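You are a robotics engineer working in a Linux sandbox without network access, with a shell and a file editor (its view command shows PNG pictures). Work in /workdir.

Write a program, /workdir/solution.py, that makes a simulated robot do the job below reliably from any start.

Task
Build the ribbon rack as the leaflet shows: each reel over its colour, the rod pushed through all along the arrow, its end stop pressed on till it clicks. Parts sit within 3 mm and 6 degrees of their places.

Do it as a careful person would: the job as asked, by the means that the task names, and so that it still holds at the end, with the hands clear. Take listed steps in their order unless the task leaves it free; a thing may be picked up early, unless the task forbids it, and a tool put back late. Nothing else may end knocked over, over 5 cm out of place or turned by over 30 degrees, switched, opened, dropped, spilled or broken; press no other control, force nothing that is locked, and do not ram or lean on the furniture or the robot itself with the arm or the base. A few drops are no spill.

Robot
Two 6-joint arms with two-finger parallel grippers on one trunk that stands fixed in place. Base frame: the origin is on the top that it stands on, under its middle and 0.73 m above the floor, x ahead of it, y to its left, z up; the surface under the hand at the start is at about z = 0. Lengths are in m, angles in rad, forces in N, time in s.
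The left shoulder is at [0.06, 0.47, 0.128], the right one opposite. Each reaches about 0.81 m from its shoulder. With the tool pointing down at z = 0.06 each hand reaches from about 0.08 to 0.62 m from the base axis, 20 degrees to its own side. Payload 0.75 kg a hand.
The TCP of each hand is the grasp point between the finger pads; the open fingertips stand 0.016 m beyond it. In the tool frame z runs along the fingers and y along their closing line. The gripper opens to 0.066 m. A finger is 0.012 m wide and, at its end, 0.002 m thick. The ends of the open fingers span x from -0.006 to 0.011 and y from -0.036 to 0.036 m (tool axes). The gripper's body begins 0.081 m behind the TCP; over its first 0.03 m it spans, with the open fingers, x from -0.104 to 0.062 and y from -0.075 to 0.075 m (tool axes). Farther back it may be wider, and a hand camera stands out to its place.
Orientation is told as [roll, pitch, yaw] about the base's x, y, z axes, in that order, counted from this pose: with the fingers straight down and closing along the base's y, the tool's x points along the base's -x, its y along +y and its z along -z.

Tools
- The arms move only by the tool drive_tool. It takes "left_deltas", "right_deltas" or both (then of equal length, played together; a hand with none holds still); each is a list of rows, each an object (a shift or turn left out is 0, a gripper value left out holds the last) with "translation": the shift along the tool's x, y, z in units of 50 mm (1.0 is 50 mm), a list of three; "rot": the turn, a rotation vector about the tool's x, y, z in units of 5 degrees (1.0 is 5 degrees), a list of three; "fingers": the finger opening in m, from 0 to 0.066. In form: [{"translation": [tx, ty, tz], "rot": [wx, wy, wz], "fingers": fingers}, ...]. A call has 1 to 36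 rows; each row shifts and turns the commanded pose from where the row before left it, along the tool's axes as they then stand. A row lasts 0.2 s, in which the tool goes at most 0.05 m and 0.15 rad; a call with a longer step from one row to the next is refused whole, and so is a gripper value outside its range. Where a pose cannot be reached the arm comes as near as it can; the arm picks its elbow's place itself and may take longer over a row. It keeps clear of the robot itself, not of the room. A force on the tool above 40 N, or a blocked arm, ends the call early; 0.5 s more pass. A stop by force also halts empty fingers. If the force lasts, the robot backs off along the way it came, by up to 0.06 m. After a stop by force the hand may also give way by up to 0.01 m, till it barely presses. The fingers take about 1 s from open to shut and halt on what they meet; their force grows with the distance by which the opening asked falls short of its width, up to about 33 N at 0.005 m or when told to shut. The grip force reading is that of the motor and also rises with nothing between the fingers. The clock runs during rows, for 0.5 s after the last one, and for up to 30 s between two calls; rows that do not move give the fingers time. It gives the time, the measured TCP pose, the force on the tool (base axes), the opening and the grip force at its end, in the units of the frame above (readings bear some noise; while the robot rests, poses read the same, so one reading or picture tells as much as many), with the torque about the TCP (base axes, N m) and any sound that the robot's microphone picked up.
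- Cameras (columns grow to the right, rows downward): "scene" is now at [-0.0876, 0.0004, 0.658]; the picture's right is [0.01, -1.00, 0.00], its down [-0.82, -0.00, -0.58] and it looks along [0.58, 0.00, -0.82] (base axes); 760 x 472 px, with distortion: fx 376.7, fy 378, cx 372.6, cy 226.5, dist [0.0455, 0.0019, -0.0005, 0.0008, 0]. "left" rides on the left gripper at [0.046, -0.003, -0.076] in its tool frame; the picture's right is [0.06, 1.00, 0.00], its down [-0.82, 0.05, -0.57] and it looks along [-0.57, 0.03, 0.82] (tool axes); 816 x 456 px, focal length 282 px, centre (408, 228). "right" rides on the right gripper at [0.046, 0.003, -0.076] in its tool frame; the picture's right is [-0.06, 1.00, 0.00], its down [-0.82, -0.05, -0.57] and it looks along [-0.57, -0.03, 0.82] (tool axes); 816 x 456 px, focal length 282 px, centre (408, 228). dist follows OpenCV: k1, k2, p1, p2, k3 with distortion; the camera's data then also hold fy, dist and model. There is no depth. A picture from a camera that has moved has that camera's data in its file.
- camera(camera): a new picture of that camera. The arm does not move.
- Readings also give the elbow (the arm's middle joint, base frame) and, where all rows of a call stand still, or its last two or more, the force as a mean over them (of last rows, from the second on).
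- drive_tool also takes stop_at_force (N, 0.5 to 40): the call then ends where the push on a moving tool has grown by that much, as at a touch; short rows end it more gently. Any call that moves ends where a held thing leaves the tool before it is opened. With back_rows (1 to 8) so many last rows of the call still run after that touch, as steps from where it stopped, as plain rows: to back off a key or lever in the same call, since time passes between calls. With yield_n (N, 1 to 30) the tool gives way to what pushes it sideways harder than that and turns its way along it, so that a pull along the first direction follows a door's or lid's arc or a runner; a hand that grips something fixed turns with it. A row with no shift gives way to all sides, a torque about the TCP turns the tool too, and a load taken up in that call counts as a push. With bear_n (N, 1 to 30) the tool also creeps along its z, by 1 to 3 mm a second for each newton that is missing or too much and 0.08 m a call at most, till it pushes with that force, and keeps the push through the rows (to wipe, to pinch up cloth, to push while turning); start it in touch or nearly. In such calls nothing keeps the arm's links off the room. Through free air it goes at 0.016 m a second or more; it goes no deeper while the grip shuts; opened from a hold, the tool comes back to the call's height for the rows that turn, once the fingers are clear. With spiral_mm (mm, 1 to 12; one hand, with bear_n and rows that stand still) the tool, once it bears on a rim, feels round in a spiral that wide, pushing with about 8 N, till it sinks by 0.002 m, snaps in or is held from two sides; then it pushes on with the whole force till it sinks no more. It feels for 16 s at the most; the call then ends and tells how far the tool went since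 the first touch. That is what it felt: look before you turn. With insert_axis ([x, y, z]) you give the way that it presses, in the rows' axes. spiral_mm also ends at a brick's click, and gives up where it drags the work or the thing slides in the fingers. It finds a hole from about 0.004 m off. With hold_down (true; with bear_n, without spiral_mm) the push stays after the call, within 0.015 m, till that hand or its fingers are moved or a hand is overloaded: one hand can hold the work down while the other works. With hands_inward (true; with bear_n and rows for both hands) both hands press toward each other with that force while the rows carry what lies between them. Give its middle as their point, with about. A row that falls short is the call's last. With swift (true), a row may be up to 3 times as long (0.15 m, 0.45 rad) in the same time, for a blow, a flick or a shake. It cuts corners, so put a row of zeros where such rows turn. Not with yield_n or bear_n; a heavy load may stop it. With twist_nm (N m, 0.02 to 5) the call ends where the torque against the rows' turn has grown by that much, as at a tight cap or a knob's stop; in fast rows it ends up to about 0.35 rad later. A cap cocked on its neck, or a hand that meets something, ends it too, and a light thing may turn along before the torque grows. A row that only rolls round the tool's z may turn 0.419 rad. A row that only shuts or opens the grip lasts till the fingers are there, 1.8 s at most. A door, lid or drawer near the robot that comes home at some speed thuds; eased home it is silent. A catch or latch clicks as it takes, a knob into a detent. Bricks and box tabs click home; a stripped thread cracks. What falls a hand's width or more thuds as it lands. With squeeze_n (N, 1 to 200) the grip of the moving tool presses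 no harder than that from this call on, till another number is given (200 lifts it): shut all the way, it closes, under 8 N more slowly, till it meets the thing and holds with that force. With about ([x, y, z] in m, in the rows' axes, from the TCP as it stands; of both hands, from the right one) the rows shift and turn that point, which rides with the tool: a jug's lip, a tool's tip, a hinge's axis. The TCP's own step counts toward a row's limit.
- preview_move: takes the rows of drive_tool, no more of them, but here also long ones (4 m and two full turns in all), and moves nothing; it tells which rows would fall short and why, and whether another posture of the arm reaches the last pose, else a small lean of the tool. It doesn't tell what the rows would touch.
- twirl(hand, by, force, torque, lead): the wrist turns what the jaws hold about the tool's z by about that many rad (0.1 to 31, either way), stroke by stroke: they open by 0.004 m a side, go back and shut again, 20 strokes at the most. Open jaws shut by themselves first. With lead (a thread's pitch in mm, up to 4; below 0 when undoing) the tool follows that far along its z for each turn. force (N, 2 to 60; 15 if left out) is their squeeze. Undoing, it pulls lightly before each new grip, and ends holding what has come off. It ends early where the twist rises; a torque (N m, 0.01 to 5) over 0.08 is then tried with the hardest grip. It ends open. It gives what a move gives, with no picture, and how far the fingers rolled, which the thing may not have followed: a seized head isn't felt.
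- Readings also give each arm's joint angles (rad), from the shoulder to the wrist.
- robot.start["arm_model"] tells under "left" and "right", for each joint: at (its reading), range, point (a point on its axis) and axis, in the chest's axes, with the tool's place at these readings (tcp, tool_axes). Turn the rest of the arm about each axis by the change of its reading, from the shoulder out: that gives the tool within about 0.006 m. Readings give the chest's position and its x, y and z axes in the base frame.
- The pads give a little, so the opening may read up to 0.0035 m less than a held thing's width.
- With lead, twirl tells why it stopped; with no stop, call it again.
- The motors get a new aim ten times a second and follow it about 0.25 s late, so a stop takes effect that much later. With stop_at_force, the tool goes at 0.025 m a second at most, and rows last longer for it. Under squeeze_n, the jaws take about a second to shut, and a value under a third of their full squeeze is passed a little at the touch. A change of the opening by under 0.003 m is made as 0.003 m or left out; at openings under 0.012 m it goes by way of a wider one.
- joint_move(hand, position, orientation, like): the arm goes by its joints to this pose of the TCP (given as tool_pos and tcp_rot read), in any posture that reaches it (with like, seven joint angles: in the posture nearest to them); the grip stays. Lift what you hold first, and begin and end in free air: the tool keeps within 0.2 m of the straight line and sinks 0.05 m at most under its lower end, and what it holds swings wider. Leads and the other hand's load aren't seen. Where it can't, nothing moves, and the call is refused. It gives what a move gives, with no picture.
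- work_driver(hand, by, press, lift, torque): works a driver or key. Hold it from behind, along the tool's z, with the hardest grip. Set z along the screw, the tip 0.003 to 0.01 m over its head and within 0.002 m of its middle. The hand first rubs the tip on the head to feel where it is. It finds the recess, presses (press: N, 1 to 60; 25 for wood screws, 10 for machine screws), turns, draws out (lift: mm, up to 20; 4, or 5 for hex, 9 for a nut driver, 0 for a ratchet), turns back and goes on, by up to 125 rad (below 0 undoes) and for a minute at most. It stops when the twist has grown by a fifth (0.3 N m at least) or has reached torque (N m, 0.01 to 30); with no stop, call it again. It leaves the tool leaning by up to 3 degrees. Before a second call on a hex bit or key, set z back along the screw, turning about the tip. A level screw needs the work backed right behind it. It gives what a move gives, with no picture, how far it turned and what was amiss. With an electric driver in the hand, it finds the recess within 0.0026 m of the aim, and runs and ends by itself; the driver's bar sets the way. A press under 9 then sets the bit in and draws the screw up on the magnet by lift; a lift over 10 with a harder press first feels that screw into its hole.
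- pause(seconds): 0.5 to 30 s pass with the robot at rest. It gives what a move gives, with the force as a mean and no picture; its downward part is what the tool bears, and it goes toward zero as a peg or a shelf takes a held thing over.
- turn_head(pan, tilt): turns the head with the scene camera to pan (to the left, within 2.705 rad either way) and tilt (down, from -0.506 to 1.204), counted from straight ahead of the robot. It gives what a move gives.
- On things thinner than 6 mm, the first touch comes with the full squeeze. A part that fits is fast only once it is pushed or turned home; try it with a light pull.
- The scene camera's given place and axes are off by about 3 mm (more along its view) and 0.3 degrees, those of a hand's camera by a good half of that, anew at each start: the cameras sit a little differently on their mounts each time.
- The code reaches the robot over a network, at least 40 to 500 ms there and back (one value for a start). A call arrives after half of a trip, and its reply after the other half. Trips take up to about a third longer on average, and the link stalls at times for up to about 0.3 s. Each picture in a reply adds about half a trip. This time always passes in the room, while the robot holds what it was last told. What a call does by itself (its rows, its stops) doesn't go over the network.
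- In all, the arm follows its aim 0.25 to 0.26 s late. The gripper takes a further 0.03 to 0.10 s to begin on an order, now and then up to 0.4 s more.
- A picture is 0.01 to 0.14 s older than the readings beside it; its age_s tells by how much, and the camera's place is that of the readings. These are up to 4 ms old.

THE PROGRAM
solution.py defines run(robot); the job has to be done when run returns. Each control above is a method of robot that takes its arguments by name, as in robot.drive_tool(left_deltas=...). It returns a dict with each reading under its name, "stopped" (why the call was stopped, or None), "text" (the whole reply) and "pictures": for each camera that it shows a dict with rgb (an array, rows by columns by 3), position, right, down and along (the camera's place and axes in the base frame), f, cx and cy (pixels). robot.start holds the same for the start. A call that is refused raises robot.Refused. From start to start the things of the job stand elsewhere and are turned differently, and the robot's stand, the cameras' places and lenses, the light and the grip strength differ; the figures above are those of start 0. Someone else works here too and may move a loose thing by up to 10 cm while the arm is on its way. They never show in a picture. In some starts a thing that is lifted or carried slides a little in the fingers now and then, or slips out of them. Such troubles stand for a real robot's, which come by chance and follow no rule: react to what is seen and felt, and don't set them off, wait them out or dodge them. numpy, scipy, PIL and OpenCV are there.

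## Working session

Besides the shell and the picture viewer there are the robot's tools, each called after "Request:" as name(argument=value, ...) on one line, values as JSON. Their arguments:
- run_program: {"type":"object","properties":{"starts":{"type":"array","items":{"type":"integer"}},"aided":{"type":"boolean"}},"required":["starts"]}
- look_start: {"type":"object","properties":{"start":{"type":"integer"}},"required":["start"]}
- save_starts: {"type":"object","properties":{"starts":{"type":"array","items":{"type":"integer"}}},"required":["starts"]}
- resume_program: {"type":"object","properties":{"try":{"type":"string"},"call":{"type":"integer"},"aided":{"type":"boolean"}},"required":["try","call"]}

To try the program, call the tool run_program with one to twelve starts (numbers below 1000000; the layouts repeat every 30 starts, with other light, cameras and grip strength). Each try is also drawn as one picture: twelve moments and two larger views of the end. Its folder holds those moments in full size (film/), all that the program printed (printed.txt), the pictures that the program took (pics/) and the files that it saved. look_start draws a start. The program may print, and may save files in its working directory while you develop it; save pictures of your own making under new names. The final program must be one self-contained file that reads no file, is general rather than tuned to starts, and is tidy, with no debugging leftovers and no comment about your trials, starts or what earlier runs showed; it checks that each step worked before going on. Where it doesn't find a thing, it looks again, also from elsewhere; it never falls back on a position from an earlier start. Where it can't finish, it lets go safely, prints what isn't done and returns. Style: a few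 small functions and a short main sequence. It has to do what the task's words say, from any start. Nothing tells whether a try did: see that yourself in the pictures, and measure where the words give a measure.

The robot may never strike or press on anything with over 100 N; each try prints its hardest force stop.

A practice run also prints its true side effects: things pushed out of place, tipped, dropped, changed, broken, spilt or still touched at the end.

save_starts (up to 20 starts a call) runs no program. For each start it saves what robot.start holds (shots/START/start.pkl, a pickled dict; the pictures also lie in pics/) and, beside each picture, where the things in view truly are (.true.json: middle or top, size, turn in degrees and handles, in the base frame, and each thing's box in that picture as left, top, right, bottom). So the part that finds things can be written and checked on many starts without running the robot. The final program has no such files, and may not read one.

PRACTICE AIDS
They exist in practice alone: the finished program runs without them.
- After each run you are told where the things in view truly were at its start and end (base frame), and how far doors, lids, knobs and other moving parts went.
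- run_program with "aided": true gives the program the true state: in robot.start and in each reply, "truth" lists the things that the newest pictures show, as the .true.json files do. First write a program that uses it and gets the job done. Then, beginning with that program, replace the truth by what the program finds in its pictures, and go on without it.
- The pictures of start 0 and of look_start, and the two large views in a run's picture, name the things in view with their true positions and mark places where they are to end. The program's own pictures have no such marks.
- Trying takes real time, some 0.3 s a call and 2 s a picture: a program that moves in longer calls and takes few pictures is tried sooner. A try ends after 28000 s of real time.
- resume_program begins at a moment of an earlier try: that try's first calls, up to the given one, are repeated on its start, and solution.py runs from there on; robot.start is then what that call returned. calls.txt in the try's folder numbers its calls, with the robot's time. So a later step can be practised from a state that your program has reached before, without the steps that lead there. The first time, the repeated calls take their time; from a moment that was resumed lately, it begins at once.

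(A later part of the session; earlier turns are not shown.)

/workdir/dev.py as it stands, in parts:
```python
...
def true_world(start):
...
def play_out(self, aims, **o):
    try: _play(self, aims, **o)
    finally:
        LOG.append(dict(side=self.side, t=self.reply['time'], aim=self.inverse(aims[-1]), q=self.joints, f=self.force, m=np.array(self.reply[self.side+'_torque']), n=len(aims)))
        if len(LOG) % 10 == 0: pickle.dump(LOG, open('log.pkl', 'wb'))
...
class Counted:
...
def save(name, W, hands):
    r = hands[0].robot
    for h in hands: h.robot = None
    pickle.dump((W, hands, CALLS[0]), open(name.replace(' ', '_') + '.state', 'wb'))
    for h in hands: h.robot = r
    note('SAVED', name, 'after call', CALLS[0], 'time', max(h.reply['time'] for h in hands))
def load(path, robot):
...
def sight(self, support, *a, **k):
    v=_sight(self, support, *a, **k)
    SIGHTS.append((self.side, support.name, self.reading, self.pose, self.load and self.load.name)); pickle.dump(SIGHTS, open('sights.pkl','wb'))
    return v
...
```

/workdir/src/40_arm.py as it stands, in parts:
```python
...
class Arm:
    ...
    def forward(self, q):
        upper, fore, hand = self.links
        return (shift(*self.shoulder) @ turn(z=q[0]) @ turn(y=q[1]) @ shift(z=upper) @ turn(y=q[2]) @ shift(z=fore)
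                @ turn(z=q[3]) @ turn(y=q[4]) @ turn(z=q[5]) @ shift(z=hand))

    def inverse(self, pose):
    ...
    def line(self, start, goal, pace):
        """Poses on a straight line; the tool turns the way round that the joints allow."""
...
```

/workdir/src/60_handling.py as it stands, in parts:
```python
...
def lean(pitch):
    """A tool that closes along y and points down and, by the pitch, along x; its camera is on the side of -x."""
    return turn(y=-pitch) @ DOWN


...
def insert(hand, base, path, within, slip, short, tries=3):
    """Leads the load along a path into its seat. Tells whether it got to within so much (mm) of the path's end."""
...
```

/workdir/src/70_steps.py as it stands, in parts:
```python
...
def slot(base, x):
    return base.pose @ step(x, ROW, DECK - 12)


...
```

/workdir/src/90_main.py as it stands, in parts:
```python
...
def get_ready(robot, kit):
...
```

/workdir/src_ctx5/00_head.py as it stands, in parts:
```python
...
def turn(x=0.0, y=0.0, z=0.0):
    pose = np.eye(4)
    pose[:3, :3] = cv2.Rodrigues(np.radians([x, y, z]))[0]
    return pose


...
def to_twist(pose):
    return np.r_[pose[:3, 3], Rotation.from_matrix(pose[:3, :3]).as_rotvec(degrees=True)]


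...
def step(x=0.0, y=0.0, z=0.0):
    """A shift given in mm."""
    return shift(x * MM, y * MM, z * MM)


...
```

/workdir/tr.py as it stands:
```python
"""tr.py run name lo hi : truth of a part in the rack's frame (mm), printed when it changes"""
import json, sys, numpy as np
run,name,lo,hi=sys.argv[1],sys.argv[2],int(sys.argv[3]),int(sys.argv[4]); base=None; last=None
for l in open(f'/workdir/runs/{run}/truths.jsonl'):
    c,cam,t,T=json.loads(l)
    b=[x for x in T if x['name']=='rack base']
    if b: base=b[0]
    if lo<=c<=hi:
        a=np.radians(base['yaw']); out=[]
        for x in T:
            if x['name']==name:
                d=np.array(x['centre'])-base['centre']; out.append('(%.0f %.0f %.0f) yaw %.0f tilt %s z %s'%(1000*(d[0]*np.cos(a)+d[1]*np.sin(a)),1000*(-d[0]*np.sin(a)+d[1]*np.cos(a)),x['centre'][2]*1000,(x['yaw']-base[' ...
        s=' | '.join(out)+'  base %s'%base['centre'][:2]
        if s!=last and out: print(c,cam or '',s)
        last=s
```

```bash
cd /workdir/runs/046_start72 && python3 ../../mont.py d080_pick.jpg d081_rod.jpg d082_rod.jpg d084_rod.jpg -c 2 -s 1 -o ../../v/a.png; cd /workdir; for s in 64 65 69 74 75 81; do echo == $s; sed -n '/SAVED threading/,/SAVED pushing/p' runs/046_start$s/log.txt | grep "measure.* rod" | cut -c10-70 | tr '\n' ';'; echo; done
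```

```text
== 64
 right rod 0.76 186 [-0.0 -0.0 -0.0 -0.0 -0.7 -0.0]; left rod 0.50 45 [0.3 1.6 0.0 -0.0 -0.0 1.1]; left rod 0.38 71 [-0.0 -0.0 5.0 0.0 -1.3 0.0]; left rod 0.75 45 [-2.1 -0.2 0.0 0.0 -0.0 0.2]; left rod 0.33 75 [-0.0 0.0 -1.5 -0.0 -0.2 -0.0];
== 65
 right rod 0.53 193 [-0.1 0.0 -0.0 0.0 -0.4 0.0]; left rod 0.64 45 [1.6 1.9 -0.0 -0.0 -0.0 0.2]; left rod 0.52 80 [-0.0 -0.0 2.1 0.0 -1.2 0.0]; left rod 0.77 37 [-2.9 -0.4 -0.0 0.0 -0.0 -0.1]; left rod 0.78 74 [0.0 0.0 1.4 -0.0 0.3 0.0];
== 69
 right rod 0.84 190 [-0.0 0.0 0.1 -0.0 -0.2 0.1]; left rod 0.89 36 [-0.9 -0.2 0.0 -0.0 -0.0 -0.3]; left rod 0.48 80 [-0.0 -0.0 -2.1 -0.0 -1.0 -0.0]; left rod 0.90 37 [0.8 -0.0 -0.0 0.0 0.0 -0.2]; left rod 0.47 80 [0.0 -0.0 0.1 -0.0 0.2 -0.0];
== 74
 right rod 0.64 141 [-0.0 0.0 -0.0 -0.0 -0.2 0.0]; left rod 0.87 101 [-0.0 0.4 -0.4 0.0 -0.5 -0.8]; right rod 0.70 60 [-5.2 3.1 0.0 -0.0 -0.0 0.2]; right rod 0.48 76 [0.0 -0.0 1.8 -0.0 -0.3 0.0]; right rod 0.79 53 [1.5 0.2 -0.0 0.0 -0.0 0.1]; right rod 0.57 79 [-0.0 -0.0 0.3 -0.0 0.1 0.0];
== 75
 right rod 0.86 167 [0.0 0.0 0.1 0.1 1.1 -0.3]; left rod 0.67 63 [0.5 -4.0 0.0 -0.0 -0.0 0.1]; left rod 0.41 69 [0.0 -0.0 9.5 -0.0 -2.8 -0.0]; left rod 0.87 55 [-3.7 0.4 0.0 -0.0 -0.0 -0.1]; left rod 0.70 76 [-0.0 0.0 0.1 -0.0 -0.1 -0.0];
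== 81
 right rod 0.71 188 [0.1 0.0 0.1 -0.0 0.5 0.0]; left rod 0.66 40 [-0.4 1.3 0.0 -0.0 -0.0 0.4]; left rod 0.48 75 [-0.0 -0.0 3.2 -0.0 -1.3 -0.0]; left rod 0.85 41 [-4.7 -0.2 0.0 0.0 0.0 0.2]; left rod 0.65 76 [-0.0 0.0 -0.9 -0.0 0.3 0.0];
```

View /workdir/v/a.png

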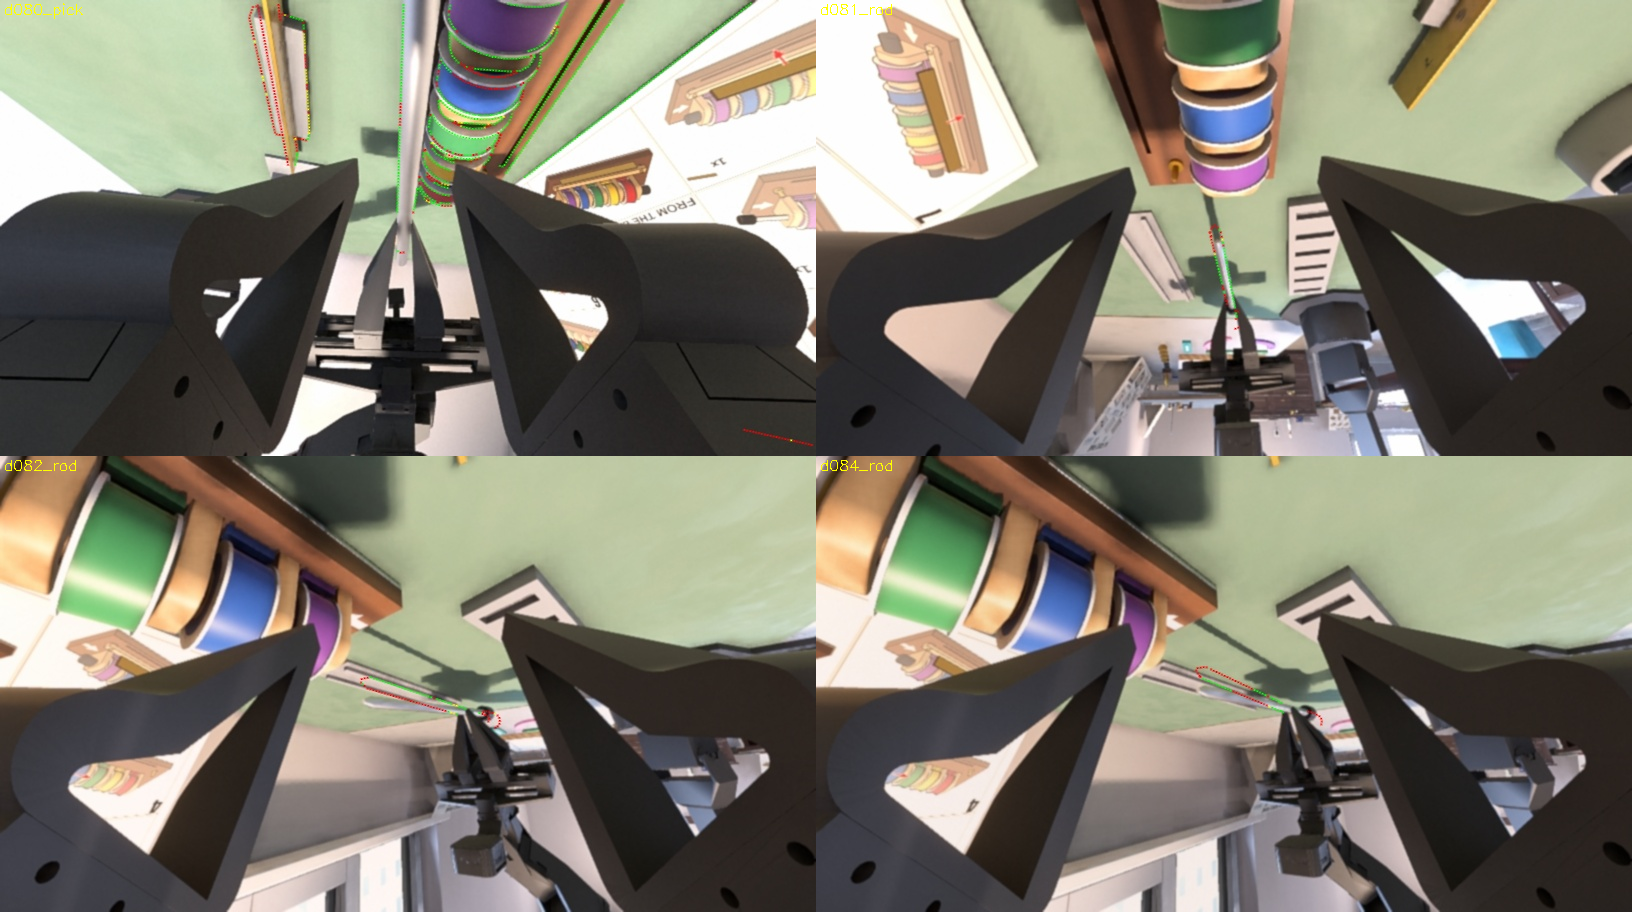

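```bash
cd /workdir && sed -n '/SAVED guide bar/,/trouble4/p' runs/046_start81/log.txt | grep -v "find" | cut -c1-420; sed -n '/SAVED end stop after/,/SAVED scale/p' runs/046_start75/log.txt | grep -v "settle\|find\|PRESS\|   at \[\|sight" | cut -c1-150 | head -60
```

```text
SAVED guide bar after call 666 time 1355.60
PLAN guide bar [('right', 10, 0)]
 WAY right 8.50 7.50 13.89 14 [99.0, -6.0, 142.0, -2.0, 39.0, 18.0] [53.0, 32.0, 87.0, 4.0, 57.0, -40.0]
   STOPPED 671 stopped in row 16 (right hand): the arm was blocked (upper arm on something outside); the commanded pose is now the measured one
time: 1368.9
left_tool_pos: [0.301, 0.4027, 0.266]
left_tcp_rot: [-0.021, 0.033, 0.049]
left_contact_force: [-4.9, 0.4, -3.3]
left_torque: [-0.09, -0.3, 0.02]
left_gripper_width: 0.0336
left_finger_force: 0.0
left_joint angles: [0.25, -0.335, 0.0, 1.791, 0.03, 1.714, 0.302]
left_elbow: [0.0189, 0.48
TROUBLE guide bar the right arm was stopped: stopped in row 16 (right hand): the arm was blocked (upper arm on something outside); the commanded pose is now the measured one
SAVED guide bar trouble4 after call 671 time 1368.90
SAVED guide bar trouble3 after call 685 time 1404.40
  [d082_scene call 694]
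PLAN guide bar [('right', 10, 0)]
 WAY right 8.50 7.50 13.89 14 [99.0, -6.0, 142.0, -2.0, 40.0, 18.0] [53.0, 32.0, 87.0, 4.0, 57.0, -40.0]
   STOPPED 699 stopped in row 17 (right hand): the arm was blocked (upper arm on something outside); the commanded pose is now the measured one
time: 1439.0
left_tool_pos: [0.3, 0.4, 0.2559]
left_tcp_rot: [0.004, 0.014, 0.003]
left_contact_force: [0.3, -0.7, 0.8]
left_torque: [0.0, 0.16, 0.06]
left_gripper_width: 0.0536
left_finger_force: 0.2
left_joint angles: [0.283, -0.347, 0.0, 1.834, 0.002, 1.67, 0.284]
left_elbow: [0.016, 0.4829, 0.43
TROUBLE guide bar the right arm was stopped: stopped in row 17 (right hand): the arm was blocked (upper arm on something outside); the commanded pose is now the measured one
SAVED guide bar trouble2 after call 699 time 1439.00
  [d083_scene call 708]
PLAN guide bar [('right', 10, 0)]
 WAY right 8.50 7.50 13.89 14 [99.0, -6.0, 142.0, -2.0, 39.0, 18.0] [53.0, 32.0, 87.0, 4.0, 57.0, -40.0]
   STOPPED 713 stopped in row 18 (right hand): the arm was blocked (upper arm on something outside); the commanded pose is now the measured one
time: 1472.8
left_tool_pos: [0.3002, 0.3997, 0.2558]
left_tcp_rot: [0.0, 0.016, 0.002]
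left_contact_force: [0.5, 0.6, 0.8]
left_torque: [-0.01, 0.17, 0.05]
left_gripper_width: 0.0636
left_finger_force: 0.1
left_joint angles: [0.281, -0.347, 0.0, 1.834, 0.003, 1.67, 0.283]
left_elbow: [0.016, 0.4828,
TROUBLE guide bar the right arm was stopped: stopped in row 18 (right hand): the arm was blocked (upper arm on something outside); the commanded pose is now the measured one
SAVED end stop after call 578 time 1219.80
 WAY right 16.00 0.00 0.00 21.60 [29.0, 6.0, 128.0, 14.0, 46.0, -95.0] [62.0, 44.0, 67.0, 8.0, 63.0, -52.0]
  measure right end stop 0.58 94 [-0.0 -0.1 0.1 0.1 -0.1 0.4]
  [d075_pick call 586]
  at part [0.8 0.0 1.2 -0.1 0.1 -0.2]
TROUBLE end stop the end stop was not gripped
SAVED end stop trouble4 after call 590 time 1237.20
  [d076_scene call 599]
 WAY right 16.00 0.00 0.00 21.60 [28.0, 7.0, 126.0, 14.0, 47.0, -97.0] [62.0, 44.0, 67.0, 8.0, 63.0, -52.0]
  measure right end stop 0.85 97 [0.1 -0.0 -0.1 0.0 -0.3 -0.3]
  [d077_pick call 607]
  at part [0.4 -0.5 -0.5 0.1 -0.0 0.0]
  hold 21.10 [-1.1 0.0 0.8 0.0 0.3 0.0]
  measure right end stop 0.89 80 [0.3 -0.1 -0.3 -0.0 -0.7 0.1]
  measure right end stop 0.80 80 [0.1 -0.1 -0.1 -0.0 -0.2 0.0]
  [d078_above call 617]
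  measure right end stop 0.76 77 [-0.1 -0.1 0.1 -0.0 -0.1 -0.0]
  [d079_in call 620]
 INSERT end stop 0 [0.5 -1.5 -0.7 0.2 0.2 -0.5] [0.9 1.4 7.3]
 WAY left 16.00 0.00 0.90 21.60 [-64.0, 34.0, 90.0, -6.0, 26.0, 10.0] [-52.0, 20.0, 107.0, -20.0, 26.0, 33.0]
  measure left end stop 0.71 82 [2.6 0.4 -0.3 0.0 -0.0 0.4]
  [d080_pick call 632]
  at part [0.7 -0.7 -1.6 -0.0 -0.3 0.1]
  hold 20.70 [-0.8 0.0 2.1 0.0 0.3 -0.0]
 WAY right 16.00 0.00 0.00 21.60 [35.0, 36.0, 81.0, 34.0, 60.0, -93.0] [35.0, 36.0, 81.0, 34.0, 60.0, -93.0]
  measure right rod 0.79 63 [1.3 -0.2 0.1 0.0 0.0 0.1]
  [d081_pick call 647]
  at part [-0.6 -0.9 -0.8 0.3 0.1 -0.2]
  hold 20.80 [0.6 0.0 2.2 0.0 -0.2 0.0]
  measure left end stop 0.92 45 [-0.2 -0.1 -0.7 -0.0 -0.3 0.0]
  measure left end stop 0.92 45 [0.1 -0.1 0.1 -0.0 -0.0 0.1]
  [d082_before call 655]
   STOPPED 663 stopped in row 5 (right hand): the arm was blocked (hand on something outside); the commanded pose is now the measured one
   STOPPED 664 stopped in row 5 (right hand): the arm was blocked (hand on something outside); the commanded pose is now the measured one
   HEARD 665 snap
   STOPPED 665 stopped in row 5 (right hand): the arm was blocked (hand on something outside); the commanded pose is now the measured one
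SAVED guide bar after call 672 time 1418.80
PLAN guide bar [('right', 16, 0)]
 WAY right 16.00 0.00 3.00 14 [-8.0, 17.0, 120.0, 34.0, 50.0, -117.0] [40.0, 32.0, 91.0, 30.0, 52.0, -88.0]
  measure right guide bar 0.63 201 [0.1 0.0 0.0 0.1 -0.1 -0.0]
  [d083_pick call 681]
  at part [0.7 -0.5 0.7 -0.0 -0.1 -0.2]
  hold 12.90 [-0.7 0.0 -0.4 0.0 0.1 0.0]
   STOPPED 690 stopped in row 11 (right hand): the held thing left the tool; the commanded pose is now the measured one
time: 1460.0
left_tool_pos: [0.2992, 0.4062, 0.2628]
left_tcp_rot: [0.009, 0.003, -0.009]
left_contact_force: [-0.7, 0.0, -0.8]
left_torque: [0.0, -0.04, 0.02]
left_gripper_width: 0.0338
left_finger_force: 0.1
left_joint angles: [0.265, -0.358, 0.0, 1.82, -0.007, 1.686, 0.257]
left_elbow: [0.0119, 0
TROUBLE guide bar the right arm was stopped: stopped in row 11 (right hand): the held thing left the tool; the commanded pose is now the measured one
SAVED guide bar trouble4 after call 690 time 1460.00
  [d084_scene call 700]
PLAN guide bar [('right', 16, 0)]
 WAY right 16.00 0.00 3.00 14 [-3.0, 16.0, 122.0, 34.0, 49.0, -116.0] [40.0, 32.0, 91.0, 30.0, 53.0, -88.0]
  measure right guide bar 0.78 193 [0.0 -0.0 -0.0 -0.2 0.0 0.0]
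  [d085_pick call 708]
```

```bash
cd /workdir/runs/046_start81 && ls film; python3 ../../mont.py film/11_*.png film/10_*.png -c 2 -s 1 -o ../../v/a.png; tail -12 calls.txt | cut -c1-200
```

```text
00_0s.png
01_66s.png
02_126s.png
03_182s.png
04_260s.png
05_372s.png
06_588s.png
07_809s.png
08_1007s.png
09_1178s.png
10_1382s.png
11_1483s.png
708 1451.9 s camera
709 1466.8 s drive_tool
710 1467.0 s preview_move
711 1467.3 s preview_move
712 1468.5 s drive_tool
713 1472.8 s drive_tool
714 1473.7 s drive_tool
715 1475.1 s drive_tool
716 1476.5 s drive_tool
717 1477.7 s drive_tool
718 1479.5 s drive_tool
719 1483.2 s drive_tool
```

View /workdir/v/a.png

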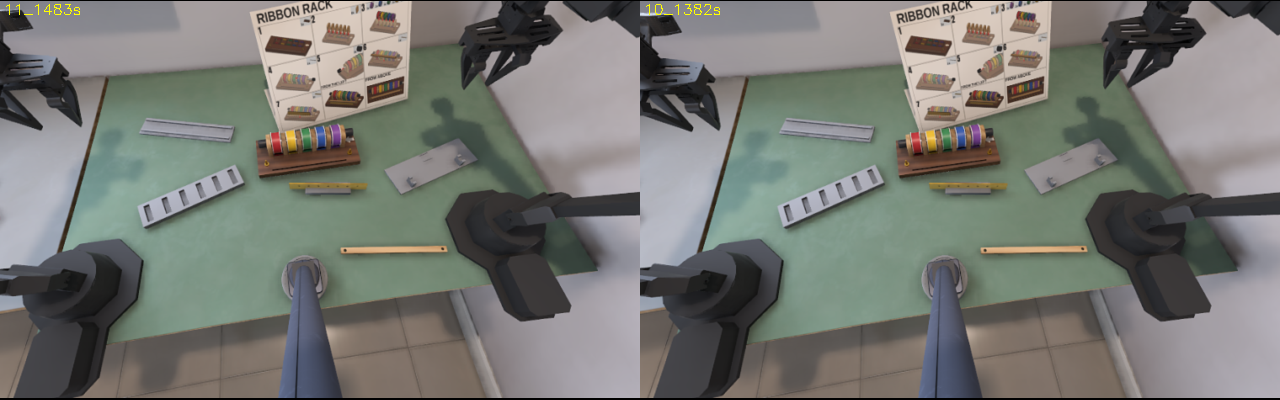

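```bash
cd /workdir && cat > t34.py <<'E'
from dev import *
import dev, sys, __main__
K,hands,c=pickle.load(open('runs/046_start81/guide_bar_trouble4.state','rb'))
print(K.sides, hands[1].reply['right_elbow'], hands[1].joints, hands[1].links, hands[1].shoulder, hands[1].reply['right_contact_force'])
for s in (64,65,66,69,72,74,75,81):
    L=pickle.load(open(f'runs/046_start{s}/log.pkl','rb')); K=pickle.load(open(f'runs/046_start{s}/divider_1.state','rb'))[0]
    h=hands[1]; e=[]
    for l in L:
        if l['side']=='right':
            q=np.radians(l['q']); e.append(h.shoulder[1]+h.links[0]*np.sin(q[1])*np.sin(q[0]))
    print(s,np.round(K.sides,3),'elbow y min %.3f'%min(e))
E
python3 t34.py; python3 tr.py 046_start75 'guide bar' 682 695; python3 tr.py 046_start75 'black end stop' 575 600; sed -n '/d075_pick/,/TROUBLE/p' runs/046_start75/log.txt; python3 - <<'E'
import pickle,sys
sys.path.insert(0,'/workdir')
from dev import *
K,hands,c=pickle.load(open('/workdir/runs/046_start75/end_stop_trouble4.state','rb')); print(hands[1].opening, hands[1].reply['right_finger_force'])
E
```

```text
(np.float64(-0.648), np.float64(0.5399999999999999)) [-0.0098, -0.589, 0.401] [ 59.698 -26.79  122.395  -1.779  82.896   9.842] [0.306 0.3   0.2  ] [ 0.06  -0.47   0.128] [1.9, 1.6, -3.4]
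64 [-0.642  0.546] elbow y min -0.506
65 [-0.6    0.606] elbow y min -0.507
66 [-0.654  0.552] elbow y min -0.489
69 [-0.648  0.552] elbow y min -0.488
72 [-0.648  0.558] elbow y min -0.483
74 [-0.648  0.552] elbow y min -0.503
75 [-0.612  0.612] elbow y min -0.488
81 [-0.648  0.54 ] elbow y min -0.590
682  (295 -80 5) yaw -26 tilt 0 z [0.0, 0.01]  base [0.33, -0.013]
688  (294 -79 14) yaw -26 tilt 4 z [0.0, 0.027]  base [0.33, -0.013]
689  (305 -86 62) yaw -25 tilt 28 z [0.0, 0.125]  base [0.33, -0.013]
690  (262 -84 5) yaw -22 tilt 0 z [0.0, 0.01]  base [0.33, -0.013]
575  (256 -171 16) yaw 93 tilt 90 z [0.004, 0.028]  base [0.33, -0.013]
590  (255 -169 16) yaw -87 tilt 90 z [0.005, 0.027]  base [0.33, -0.013]
595  (255 -167 16) yaw -86 tilt 90 z [0.004, 0.028]  base [0.33, -0.013]
  [d075_pick call 586]
   settle 0 [-0.2 0.1 0.2 -0.4 0.1 0.1]
  at part [0.8 0.0 1.2 -0.1 0.1 -0.2]
TROUBLE end stop the end stop was not gripped
0.0234 23.1
```

```bash
cd /workdir && for s in 64 65 69 74 75; do echo == $s; L=runs/046_start$s/log.txt; sed -n '/SAVED guide bar after/,/SAVED scale/p' $L | grep "WAY\|hold\|INSERT\|SEATED" | cut -c1-120; a=$(grep "SAVED guide bar after" $L | awk '{print $6}'); b=$(grep "SAVED scale after" $L | awk '{print $5}');  python3 tr.py 046_start$s 'guide bar' $a $b | awk '{printf "%s:%s,%s,%s t%s; ", $1, $(NF-12),$(NF-11),$(NF-10),$(NF-6)}'; echo; done
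```

```text
== 64
 WAY right 14.75 1.25 3.00 14 [-12.0, 36.0, 88.0, 18.0, 59.0, -103.0] [36.0, 34.0, 85.0, 17.0, 57.0, -77.0]
  hold 13.00 [-0.8 0.0 0.5 0.0 0.3 0.0]
 INSERT guide bar 0 [0.9 -0.4 -2.1 0.2 0.9 -0.1] [ 0.  -1.2  3. ]
 SEATED guide bar True [0.1 -0.1 -0.3 0.0 -0.1 -0.1]
795:(372,5,5) t0; 808:(371,5,5) t0; 809:(371,4,21) t0; 810:(370,3,112) t0; 811:(2,-29,78) t1; 813:(2,-27,52) t1; 815:(1,-28,49) t1; 816:(1,-27,49) t1; 817:(-0,-27,40) t1; 818:(-0,-27,32) t1; 820:(-0,-27,31) t0; 
== 65
 WAY right 16.00 0.00 3.00 14 [37.0, 43.0, 77.0, -18.0, 78.0, 140.0] [52.0, 28.0, 97.0, 12.0, 31.0, -24.0]
  hold 13.20 [1.1 0.0 0.8 0.0 0.1 0.0]
 INSERT guide bar 0 [2.0 -0.5 0.6 -0.4 -0.2 -0.2] [ -6.9 -10.1   1.4]
 SEATED guide bar True [0.2 -0.4 0.0 0.0 0.1 0.0]
568:(338,156,5) t0; 584:(335,157,20) t0; 585:(333,160,112) t1; 586:(82,59,165) t24; 587:(1,-27,81) t1; 588:(1,-27,81) t1; 589:(-0,-27,61) t1; 591:(0,-29,56) t1; 592:(1,-28,44) t1; 593:(1,-28,42) t1; 594:(-0,-27,33) t0; 596:(-0,-27,31) t0; 
== 69
 WAY right 14.75 1.25 3.00 14 [24.0, 45.0, 72.0, -13.0, 72.0, 127.0] [46.0, 27.0, 96.0, 11.0, 45.0, -40.0]
  hold 12.90 [1.1 0.0 -0.7 0.0 0.2 0.0]
 INSERT guide bar 0 [0.9 -0.5 2.5 -0.4 -0.1 -0.0] [ -8.3 -10.    2. ]
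 SEATED guide bar True [0.3 -0.6 0.4 0.0 0.1 -0.2]
668:(353,171,5) t0; 682:(352,170,22) t0; 683:(351,168,105) t3; 684:(120,70,139) t19; 685:(6,-28,69) t3; 686:(6,-28,69) t3; 687:(0,-27,53) t2; 688:(-1,-28,52) t2; 689:(-1,-27,49) t3; 690:(0,-28,47) t3; 691:(0,-27,36) t2; 692:(0,-27,33) t1; 694:(0,-27,31) t0; 
== 74
 WAY right 16.00 0.00 3.00 14 [-13.0, 26.0, 106.0, 26.0, 61.0, -129.0] [37.0, 25.0, 101.0, 32.0, 48.0, -88.0]
  hold 12.60 [-0.8 0.0 0.6 0.0 0.0 0.0]
 INSERT guide bar 0 [5.9 -3.3 16.3 -1.0 -0.8 -0.0] [ -9.7 -11.1  26.6]
 INSERT guide bar 1 [0.7 0.8 1.7 -0.1 0.1 -0.0] [1.9 0.4 4.1]
 SEATED guide bar True [0.1 0.5 -0.6 -0.0 -0.2 0.0]
770:(-312,-14,5) t0; 784:(-313,-17,20) t0; 785:(-315,-20,110) t1; 786:(-0,-35,78) t3; 787:(-0,-35,78) t3; 788:(4,-30,55) t1; 789:(4,-30,54) t1; 790:(3,-30,49) t1; 791:(3,-30,51) t1; 792:(5,-30,47) t2; 793:(6,-32,47) t2; 794:(6,-32,47) t0; 796:(5,-35,67) t0; 797:(-0,-28,58) t1; 799:(-0,-28,53) t1; 800:(1,-28,42) t1; 801:(-0,-28,34) t1; 803:(-0,-28,31) t0; 
== 75
 WAY right 16.00 0.00 3.00 14 [-8.0, 17.0, 120.0, 34.0, 50.0, -117.0] [40.0, 32.0, 91.0, 30.0, 52.0, -88.0]
  hold 12.90 [-0.7 0.0 -0.4 0.0 0.1 0.0]
   find scale holder 246 0.83 0.79 0.82 0.75
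 WAY right 16.00 0.00 3.00 14 [-3.0, 16.0, 122.0, 34.0, 49.0, -116.0] [40.0, 32.0, 91.0, 30.0, 53.0, -88.0]
  hold 13.30 [0.5 0.0 0.6 0.0 -0.0 0.0]
 INSERT guide bar 0 [0.7 -0.6 -1.6 0.1 0.5 -0.2] [1.9 0.6 3.3]
 SEATED guide bar True [-0.3 0.2 -0.8 -0.0 -0.4 -0.1]
672:(295,-80,5) t0; 688:(294,-79,14) t4; 689:(305,-86,62) t28; 690:(262,-84,5) t0; 713:(261,-84,5) t0; 714:(261,-85,22) t0; 715:(257,-87,116) t1; 716:(-15,-28,88) t3; 717:(-16,-29,88) t3; 718:(2,-30,56) t1; 719:(2,-30,56) t1; 720:(1,-29,51) t1; 721:(1,-29,54) t1; 722:(-1,-27,55) t1; 723:(-1,-27,43) t1; 724:(0,-28,32) t1; 726:(0,-28,31) t0; 
```

```bash
cd /workdir && for s in 65 69 74 75; do echo == $s; L=runs/046_start$s/log.txt; sed -n '/SAVED scale after/,$p' $L | grep "WAY\|hold \|INSERT\|SEATED" | cut -c1-120; a=$(grep "SAVED scale after" $L | awk '{print $5}');  python3 tr.py 046_start$s 'brass inch scale' $a 9999 | awk '{printf "%s:%s,%s y%s t%s %s%s; ", $1, $(NF-12),$(NF-11),$(NF-8),$(NF-6),$(NF-4),$(NF-3)}'; echo; done; for s in 64 65 66 69 72 74 75 81; do python3 - <<E
import sys; sys.path.insert(0,'/workdir')
from dev import *
import glob
f=glob.glob('/workdir/runs/046_start$s/*trouble*.state'); 
print($s,[ (round(h.reply[h.side+'_finger_force'],1)) for x in f for h in pickle.load(open(x,'rb'))[1]], end=' ')
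E
done
```

```text
== 65
 WAY left 14.75 1.25 3.00 3 [-70.0, 33.0, 88.0, -2.0, 55.0, 17.0] [-47.0, 45.0, 66.0, -5.0, 67.0, 69.0]
  hold 2.40 [-0.7 0.0 0.6 0.0 -0.0 0.0]
 INSERT scale 0 [1.6 0.8 -0.5 0.8 -0.3 0.1] [-10.2  10.9   1.5]
 SEATED scale True [-0.0 -0.0 0.3 0.1 -0.0 0.1]
599:(98,-163 y27 t0 [0.004,0.034]; 614:(100,-163 y27 t0 [0.004,0.034]; 615:(99,-163 y27 t0 [0.018,0.049]; 616:(99,-164 y27 t0 [0.105,0.136]; 617:(3,-51 y0 t10 [0.056,0.098]; 618:(3,-51 y0 t10 [0.055,0.098]; 619:(2,-51 y0 t10 [0.037,0.081]; 621:(2,-51 y-1 t12 [0.032,0.074]; 622:(3,-51 y0 t11 [0.028,0.069]; 623:(4,-51 y0 t11 [0.02,0.062]; 624:(5,-51 y0 t11 [0.018,0.061]; 625:(1,-48 y0 t0 [0.01,0.04]; 
== 69
 WAY left 14.75 1.25 3.00 3 [-72.0, 47.0, 64.0, -0.0, 64.0, 2.0] [-53.0, 48.0, 61.0, -4.0, 68.0, 51.0]
  hold 2.50 [1.7 0.0 1.8 0.0 -0.4 0.0]
 INSERT scale 0 [4.3 1.0 11.6 1.1 -1.0 -0.4] [-10.2  11.9  10.8]
 INSERT scale 1 [0.7 0.7 3.0 0.3 -1.0 0.2] [-9.9 11.6 -0.9]
 SEATED scale True [-0.0 -0.1 -0.1 0.8 0.0 -0.2]
697:(94,-139 y28 t0 [0.004,0.034]; 712:(94,-139 y29 t0 [0.004,0.034]; 713:(93,-140 y29 t1 [0.015,0.047]; 714:(92,-140 y29 t1 [0.102,0.135]; 715:(2,-53 y1 t10 [0.053,0.099]; 716:(2,-53 y1 t10 [0.052,0.098]; 717:(-0,-48 y0 t11 [0.035,0.081]; 718:(-0,-48 y0 t11 [0.034,0.08]; 719:(2,-52 y-1 t11 [0.03,0.079]; 720:(2,-51 y-1 t11 [0.027,0.074]; 721:(2,-50 y0 t10 [0.022,0.062]; 722:(3,-50 y0 t10 [0.022,0.055]; 723:(3,-50 y0 t10 [0.022,0.052]; 724:(4,-48 y-1 t0 [0.022,0.052]; 726:(4,-48 y-1 t0 [0.038,0.068]; 727:(3,-53 y0 t10 [0.034,0.075]; 728:(3,-53 y0 t10 [0.034,0.074]; 729:(1,-53 y-1 t10 [0.028,0.072]; 730:(2,-51 y-1 t10 [0.029,0.073]; 731:(3,-53 y-1 t10 [0.03,0.074]; 732:(3,-52 y-1 t10 [0.021,0.067]; 733:(3,-52 y-1 t10 [0.019,0.064]; 734:(-0,-47 y0 t1 [0.013,0.044]; 736:(-0,-47 y0 t0 [0.01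,0.04]; 
== 74
 WAY right -2.42 5.42 2.74 3 [84.0, 27.0, 97.0, 1.0, 61.0, 12.0] [60.0, 49.0, 59.0, 4.0, 69.0, 134.0]
  hold 2.40 [1.6 0.0 0.1 0.0 -0.2 0.0]
 INSERT scale 0 [-0.2 0.5 0.8 -1.1 0.9 -0.0] [ 9.1 14.  -1.7]
 SEATED scale True [-0.0 0.0 -0.3 -0.1 -0.1 -0.2]
806:(54,163 y147 t0 [0.004,0.034]; 819:(53,162 y147 t0 [0.004,0.034]; 820:(53,162 y147 t0 [0.019,0.049]; 821:(53,160 y146 t0 [0.105,0.135]; 822:(-1,-53 y-1 t12 [0.045,0.096]; 823:(-1,-53 y-1 t12 [0.044,0.095]; 824:(-3,-52 y1 t12 [0.029,0.072]; 825:(-3,-52 y1 t12 [0.029,0.071]; 826:(-2,-52 y1 t12 [0.025,0.066]; 827:(-3,-52 y0 t12 [0.029,0.069]; 828:(-1,-51 y1 t12 [0.027,0.068]; 829:(-1,-51 y1 t12 [0.022,0.057]; 830:(-2,-51 y0 t11 [0.018,0.052]; 831:(1,-49 y0 t2 [0.01,0.042]; 833:(1,-48 y0 t0 [0.01,0.04]; 834:(0,-49 y0 t0 [0.01,0.04]; 
== 75
 WAY left 14.75 1.25 3.00 3 [-78.0, 24.0, 101.0, 1.0, 50.0, -10.0] [-65.0, 36.0, 80.0, -0.0, 58.0, 4.0]
  hold 2.50 [0.9 0.0 1.1 0.0 -0.1 0.0]
 INSERT scale 0 [-0.2 0.4 -0.7 1.4 -0.3 -0.1] [-5.5  9.9 -1.3]
 SEATED scale True [0.1 0.0 0.7 -0.3 0.1 -0.1]
729:(-82,-140 y0 t0 [0.004,0.034]; 743:(-82,-140 y0 t0 [0.018,0.048]; 744:(-82,-138 y1 t0 [0.103,0.135]; 745:(3,-51 y0 t10 [0.053,0.097]; 746:(3,-51 y0 t10 [0.053,0.096]; 747:(-1,-55 y-1 t12 [0.03,0.077]; 749:(1,-53 y-1 t12 [0.025,0.074]; 750:(1,-53 y-1 t12 [0.026,0.076]; 751:(1,-52 y-1 t13 [0.027,0.076]; 752:(2,-52 y-1 t12 [0.018,0.068]; 753:(-0,-48 y0 t2 [0.01,0.044]; 754:(-0,-48 y0 t2 [0.01,0.043]; 755:(-0,-48 y0 t0 [0.01,0.04]; 
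64 [0.1, 0.1] 65 [0.0, 0.0] 66 [0.1, 0.1, 0.1, 0.1, 0.1, 0.1] 69 [0.0, 0.1] 72 [0.1, 0.1, 0.0, 0.0, 24.2, 0.1, 21.6, 0.2] 74 [0.0, 0.1] 75 [0.0, 23.1, 0.0, 18.1] 81 [0.0, 0.1, 0.0, 0.1, 0.1, 0.1] 
```

```bash
cd /workdir && cat > t35.py <<'E'
from dev import *
from PIL import Image, ImageDraw
W,H=270,200
runs=[64,66,69,75]
im=Image.new('RGB',(6*W,H*len(runs)),'white'); D=ImageDraw.Draw(im)
for r,s in enumerate(runs):
    L=pickle.load(open(f'runs/046_start{s}/log.pkl','rb'))
    for l0,l in zip(L,L[1:]):
        if l['side']!=l0['side']: continue
        q=np.radians(l['q']); reach=.306*np.sin(q[1])+.3*np.sin(q[1]+q[2])+.2*np.sin(q[1]+q[2]+q[4])
        for j in range(6):
            lag=l['aim'][j]-l['q'][j]; d=l['q'][j]-l0['q'][j]
            x=j*W+reach/.7*W; y=r*H+H/2-lag*(H/2)/(3 if j==1 else 1.5 if j==2 else .8)
            c=('red' if l['side']=='left' else 'orange') if d>0.3 else ('blue' if l['side']=='left' else 'cyan') if d<-0.3 else None
            if c and r*H<y<r*H+H: D.ellipse([x-1,y-1,x+1,y+1],fill=c)
    for j in range(6):
        D.rectangle([j*W,r*H,j*W+W,r*H+H],outline='black'); D.line([j*W,r*H+H/2,j*W+W,r*H+H/2],fill='grey'); D.text((j*W+3,r*H+3),f'{s} j{j} +-{(3 if j==1 else 1.5 if j==2 else .8)}',fill='black')
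im.save('v/a.png')
E
python3 t35.py
```

```text
(no output)
```

View /workdir/v/a.png

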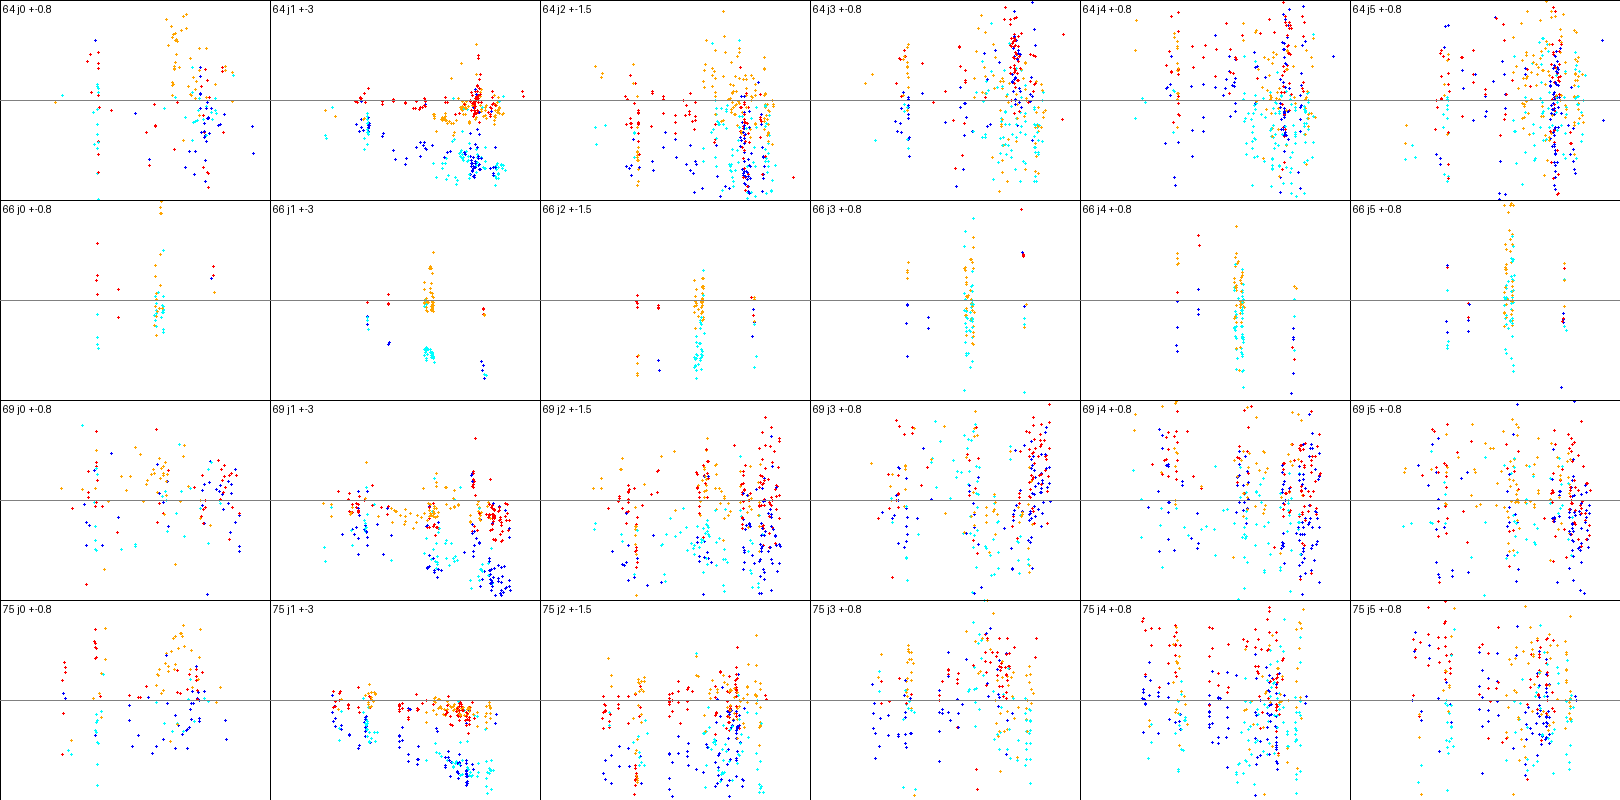

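```bash
cd /workdir && cat > solution.py <<'E'
import sys; sys.path.insert(0,'/workdir')
from dev import *
def run(robot):
    robot = Counted(robot)
    kit = Kit(); hands = get_ready(robot, kit)
    W = true_world(robot.start); kit.base.pose = W['base'].pose
    h = hands[0]
    h.fly(slot(kit.base, -20) @ step(z=85) @ turn(z=90) @ lean(20))
    h.sight(kit.base, FIRST_LOOK); h.sight(kit.base)
    q0 = h.inverse(h.aim); a = q0.copy(); out = []
    d = np.array([.05, .15, .1, .06, .06, .06])
    for n, s in enumerate([1]*18 + [-1]*32 + [1]*28 + [-1]*14):
        a = a + s*d
        h.play_out([h.forward(a)])
        seen = None
        if n % 4 == 1:
            h.sight(kit.base); seen = h.inverse(h.pose)
        out.append((a, h.joints, np.degrees(np.array(h.reply['left_joint angles'])), seen, h.reading, h.pose))
    pickle.dump(out, open('hyst.pkl', 'wb'))
E
```

```text
(no output)
```

Request:
run_program(starts=[64,66], aided=true)

```text
start 64: the program crashed; ended at 4 s after 4 calls; force stops 0; side effects: none; picture: runs/047_start64/film.png
truly, at the start (base frame, m): rack base middle [0.398, -0.056, 0.021], turned -75.0 degrees; divider middle [0.241, 0.324, 0.037], turned -113.0 degrees; divider middle [0.224, 0.284, 0.037], turned -113.0 degrees; divider middle [0.206, 0.244, 0.037], turned -113.0 degrees; divider middle [0.189, 0.203, 0.037], turned -113.0 degrees; divider middle [0.171, 0.163, 0.037], turned -113.0 degrees; divider middle [0.154, 0.122, 0.037], turned -113.0 degrees; red ribbon reel middle [0.438, 0.229, 0.034], turned 1.0 degrees; yellow ribbon reel middle [0.435, 0.394, 0.034], turned 1.0 degrees; green ribbon reel middle [0.438, 0.174, 0.034], turned 1.0 degrees; blue ribbon reel middle [0.437, 0.284, 0.034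], turned 1.0 degrees; purple ribbon reel middle [0.436, 0.339, 0.034], turned 1.0 degrees; reel rod middle [0.231, -0.362, 0.025], turned -15.0 degrees; guide bar middle [0.505, -0.412, 0.005], turned -98.0 degrees; brass inch scale middle [0.223, -0.114, 0.019], turned -66.0 degrees; black end stop middle [0.28, -0.373, 0.016], turned 165.0 degrees
truly, at the end (base frame, m): rack base middle [0.398, -0.056, 0.021], turned -75.0 degrees; divider middle [0.241, 0.324, 0.037], turned -113.0 degrees; divider middle [0.224, 0.284, 0.037], turned -113.0 degrees; divider middle [0.206, 0.244, 0.037], turned -113.0 degrees; divider middle [0.189, 0.203, 0.037], turned -113.0 degrees; divider middle [0.171, 0.163, 0.037], turned -113.0 degrees; divider middle [0.154, 0.122, 0.037], turned -113.0 degrees; red ribbon reel middle [0.438, 0.229, 0.034], turned 1.0 degrees; yellow ribbon reel middle [0.435, 0.394, 0.034], turned 1.0 degrees; green ribbon reel middle [0.438, 0.174, 0.034], turned 1.0 degrees; blue ribbon reel middle [0.437, 0.284, 0.034], turned 1.0 degrees; purple ribbon reel middle [0.436, 0.339, 0.034], turned 1.0 degrees; reel rod middle [0.231, -0.362, 0.025], turned -15.0 degrees; guide bar middle [0.505, -0.412, 0.005], turned -98.0 degrees; brass inch scale middle [0.223, -0.114, 0.019], turned -66.0 degrees; black end stop middle [0.28, -0.373, 0.016], turned 165.0 degrees
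Traceback (most recent call last):
  File "solution.py", line 8, in run
    h.fly(slot(kit.base, -20) @ step(z=85) @ turn(z=90) @ lean(20))
    ~~~~~^^^^^^^^^^^^^^^^^^^^^^^^^^^^^^^^^^^^^^^^^^^^^^^^^^^^^^^^^^
  File "/workdir/src/50_hand.py", line 86, in fly
    self.move(first, *max(flights, key=lambda entry: entry[0])[1], goal, pace=0.03)
    ~~~~~~~~~^^^^^^^^^^^^^^^^^^^^^^^^^^^^^^^^^^^^^^^^^^^^^^^^^^^^^^^^^^^^^^^^^^^^^^
  File "/workdir/src/50_hand.py", line 63, in move
    self.follow(self.joint_path([self.reading] + [self.as_read(goal) for goal in goals], pace))
                ~~~~~~~~~~~~~~~^^^^^^^^^^^^^^^^^^^^^^^^^^^^^^^^^^^^^^^^^^^^^^^^^^^^^^^^^^^^^^^
  File "/workdir/src/40_arm.py", line 109, in joint_path
    raise Trouble(f'the {self.side} arm cannot reach {goal[:3, 3].round(3)}')
dev.Trouble: the left arm cannot reach [ 0.41  -0.032  0.125]

start 66: the program ran to its end; ended at 88 s after 122 calls; force stops 0; side effects: none; picture: runs/047_start66/film.png
truly, at the start (base frame, m): rack base middle [0.344, -0.059, 0.021], turned -97.0 degrees; divider middle [0.212, 0.34, 0.037], turned -120.0 degrees; divider middle [0.19, 0.302, 0.037], turned -120.0 degrees; divider middle [0.168, 0.264, 0.037], turned -120.0 degrees; divider middle [0.146, 0.226, 0.037], turned -120.0 degrees; divider middle [0.124, 0.188, 0.037], turned -120.0 degrees; divider middle [0.102, 0.15, 0.037], turned -120.0 degrees; red ribbon reel middle [0.342, 0.229, 0.034], turned -4.0 degrees; yellow ribbon reel middle [0.353, 0.394, 0.034], turned -4.0 degrees; green ribbon reel middle [0.338, 0.174, 0.034], turned -4.0 degrees; blue ribbon reel middle [0.346, 0.284, 0.034], turned -4.0 degrees; purple ribbon reel middle [0.349, 0.339, 0.034], turned -4.0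 degrees; reel rod middle [0.216, -0.407, 0.025], turned 2.0 degrees; guide bar middle [0.522, -0.377, 0.005], turned -160.0 degrees; brass inch scale middle [0.199, -0.089, 0.019], turned -114.0 degrees; black end stop middle [0.267, -0.403, 0.016], turned -178.0 degrees
truly, at the end (base frame, m): rack base middle [0.344, -0.059, 0.021], turned -97.0 degrees; divider middle [0.212, 0.34, 0.037], turned -120.0 degrees; divider middle [0.19, 0.302, 0.037], turned -120.0 degrees; divider middle [0.168, 0.264, 0.037], turned -120.0 degrees; divider middle [0.146, 0.226, 0.037], turned -120.0 degrees; divider middle [0.124, 0.188, 0.037], turned -120.0 degrees; divider middle [0.102, 0.15, 0.037], turned -120.0 degrees; red ribbon reel middle [0.342, 0.229, 0.034], turned -4.0 degrees; green ribbon reel middle [0.338, 0.174, 0.034], turned -4.0 degrees; blue ribbon reel middle [0.346, 0.284, 0.034], turned -4.0 degrees; purple ribbon reel middle [0.349, 0.339, 0.034], turned -4.0 degrees; reel rod middle [0.216, -0.407, 0.025], turned 2.0 degrees; guide bar middle [0.522, -0.377, 0.005], turned -160.0 degrees; brass inch scale middle [0.199, -0.089, 0.019], turned -114.0 degrees; black end stop middle [0.267, -0.403, 0.016], turned -178.0 degrees; ribbon rack leaflet middle [0.54, -0.017, 0.133], turned -87.0 degrees
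```

```bash
cd /workdir && cat > t36.py <<'E'
from dev import *
from PIL import Image, ImageDraw
o=pickle.load(open('runs/047_start66/hyst.pkl','rb'))
A=np.array([x[0] for x in o]); Q=np.array([x[1] for x in o]); J=np.array([x[2] for x in o])
W=330; im=Image.new('RGB',(5*W,2*W),'white'); D=ImageDraw.Draw(im)
for j in range(6):
    a=A[:,j]-A[:,j].mean(); q=Q[:,j]-A[:,j].mean(); R=np.ptp(a)*.7; ox,oy=(j%3)*W+W/2,(j//3)*W+W/2
    P=[(ox+x/R*W/2,oy-y/R*W/2) for x,y in zip(a,q)]; D.line([ox-W/2,oy+W/2,ox+W/2,oy-W/2],fill='grey'); D.line(P,fill='blue')
    for p in P: D.ellipse([p[0]-2,p[1]-2,p[0]+2,p[1]+2],fill='red')
    D.text((ox-W/2+3,oy-W/2+3),f'j{j} +-{R:.2f}',fill='black'); D.rectangle([ox-W/2,oy-W/2,ox+W/2,oy+W/2],outline='black')
S=[(n,(x[5][:3,3]-x[4][:3,3])*1000, to_twist(x[5]@inv(x[4]))[3:]) for n,x in enumerate(o) if x[3] is not None]
for k,c in enumerate(('red','green','blue')):
    for row,sc in ((1,30),(2,100)):
        v=np.array([s[row][k] for s in S]); v-=v.mean(); D.line([(3*W+s[0]*7,W*(row-.5)-y*sc) for s,y in zip(S,v)],fill=c,width=2)
for n in (18,50,78): D.line([3*W+n*7,0,3*W+n*7,2*W],fill='grey')
D.text((3*W+5,3),'offset xyz 30px/mm',fill='black'); D.text((3*W+5,W+3),'skew 100px/deg',fill='black')
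im.save('v/a.png'); print(Q[0], J[0], np.abs((Q-Q[0])[:,1]-(J-J[0])[:,1]).max())
E
python3 t36.py
```

```text
[-64.876  56.489  36.761  17.055  76.752 -60.17 ] [ 64.916  45.206   0.     48.128 -17.017  76.719  60.218] 0.20153582805004078
```

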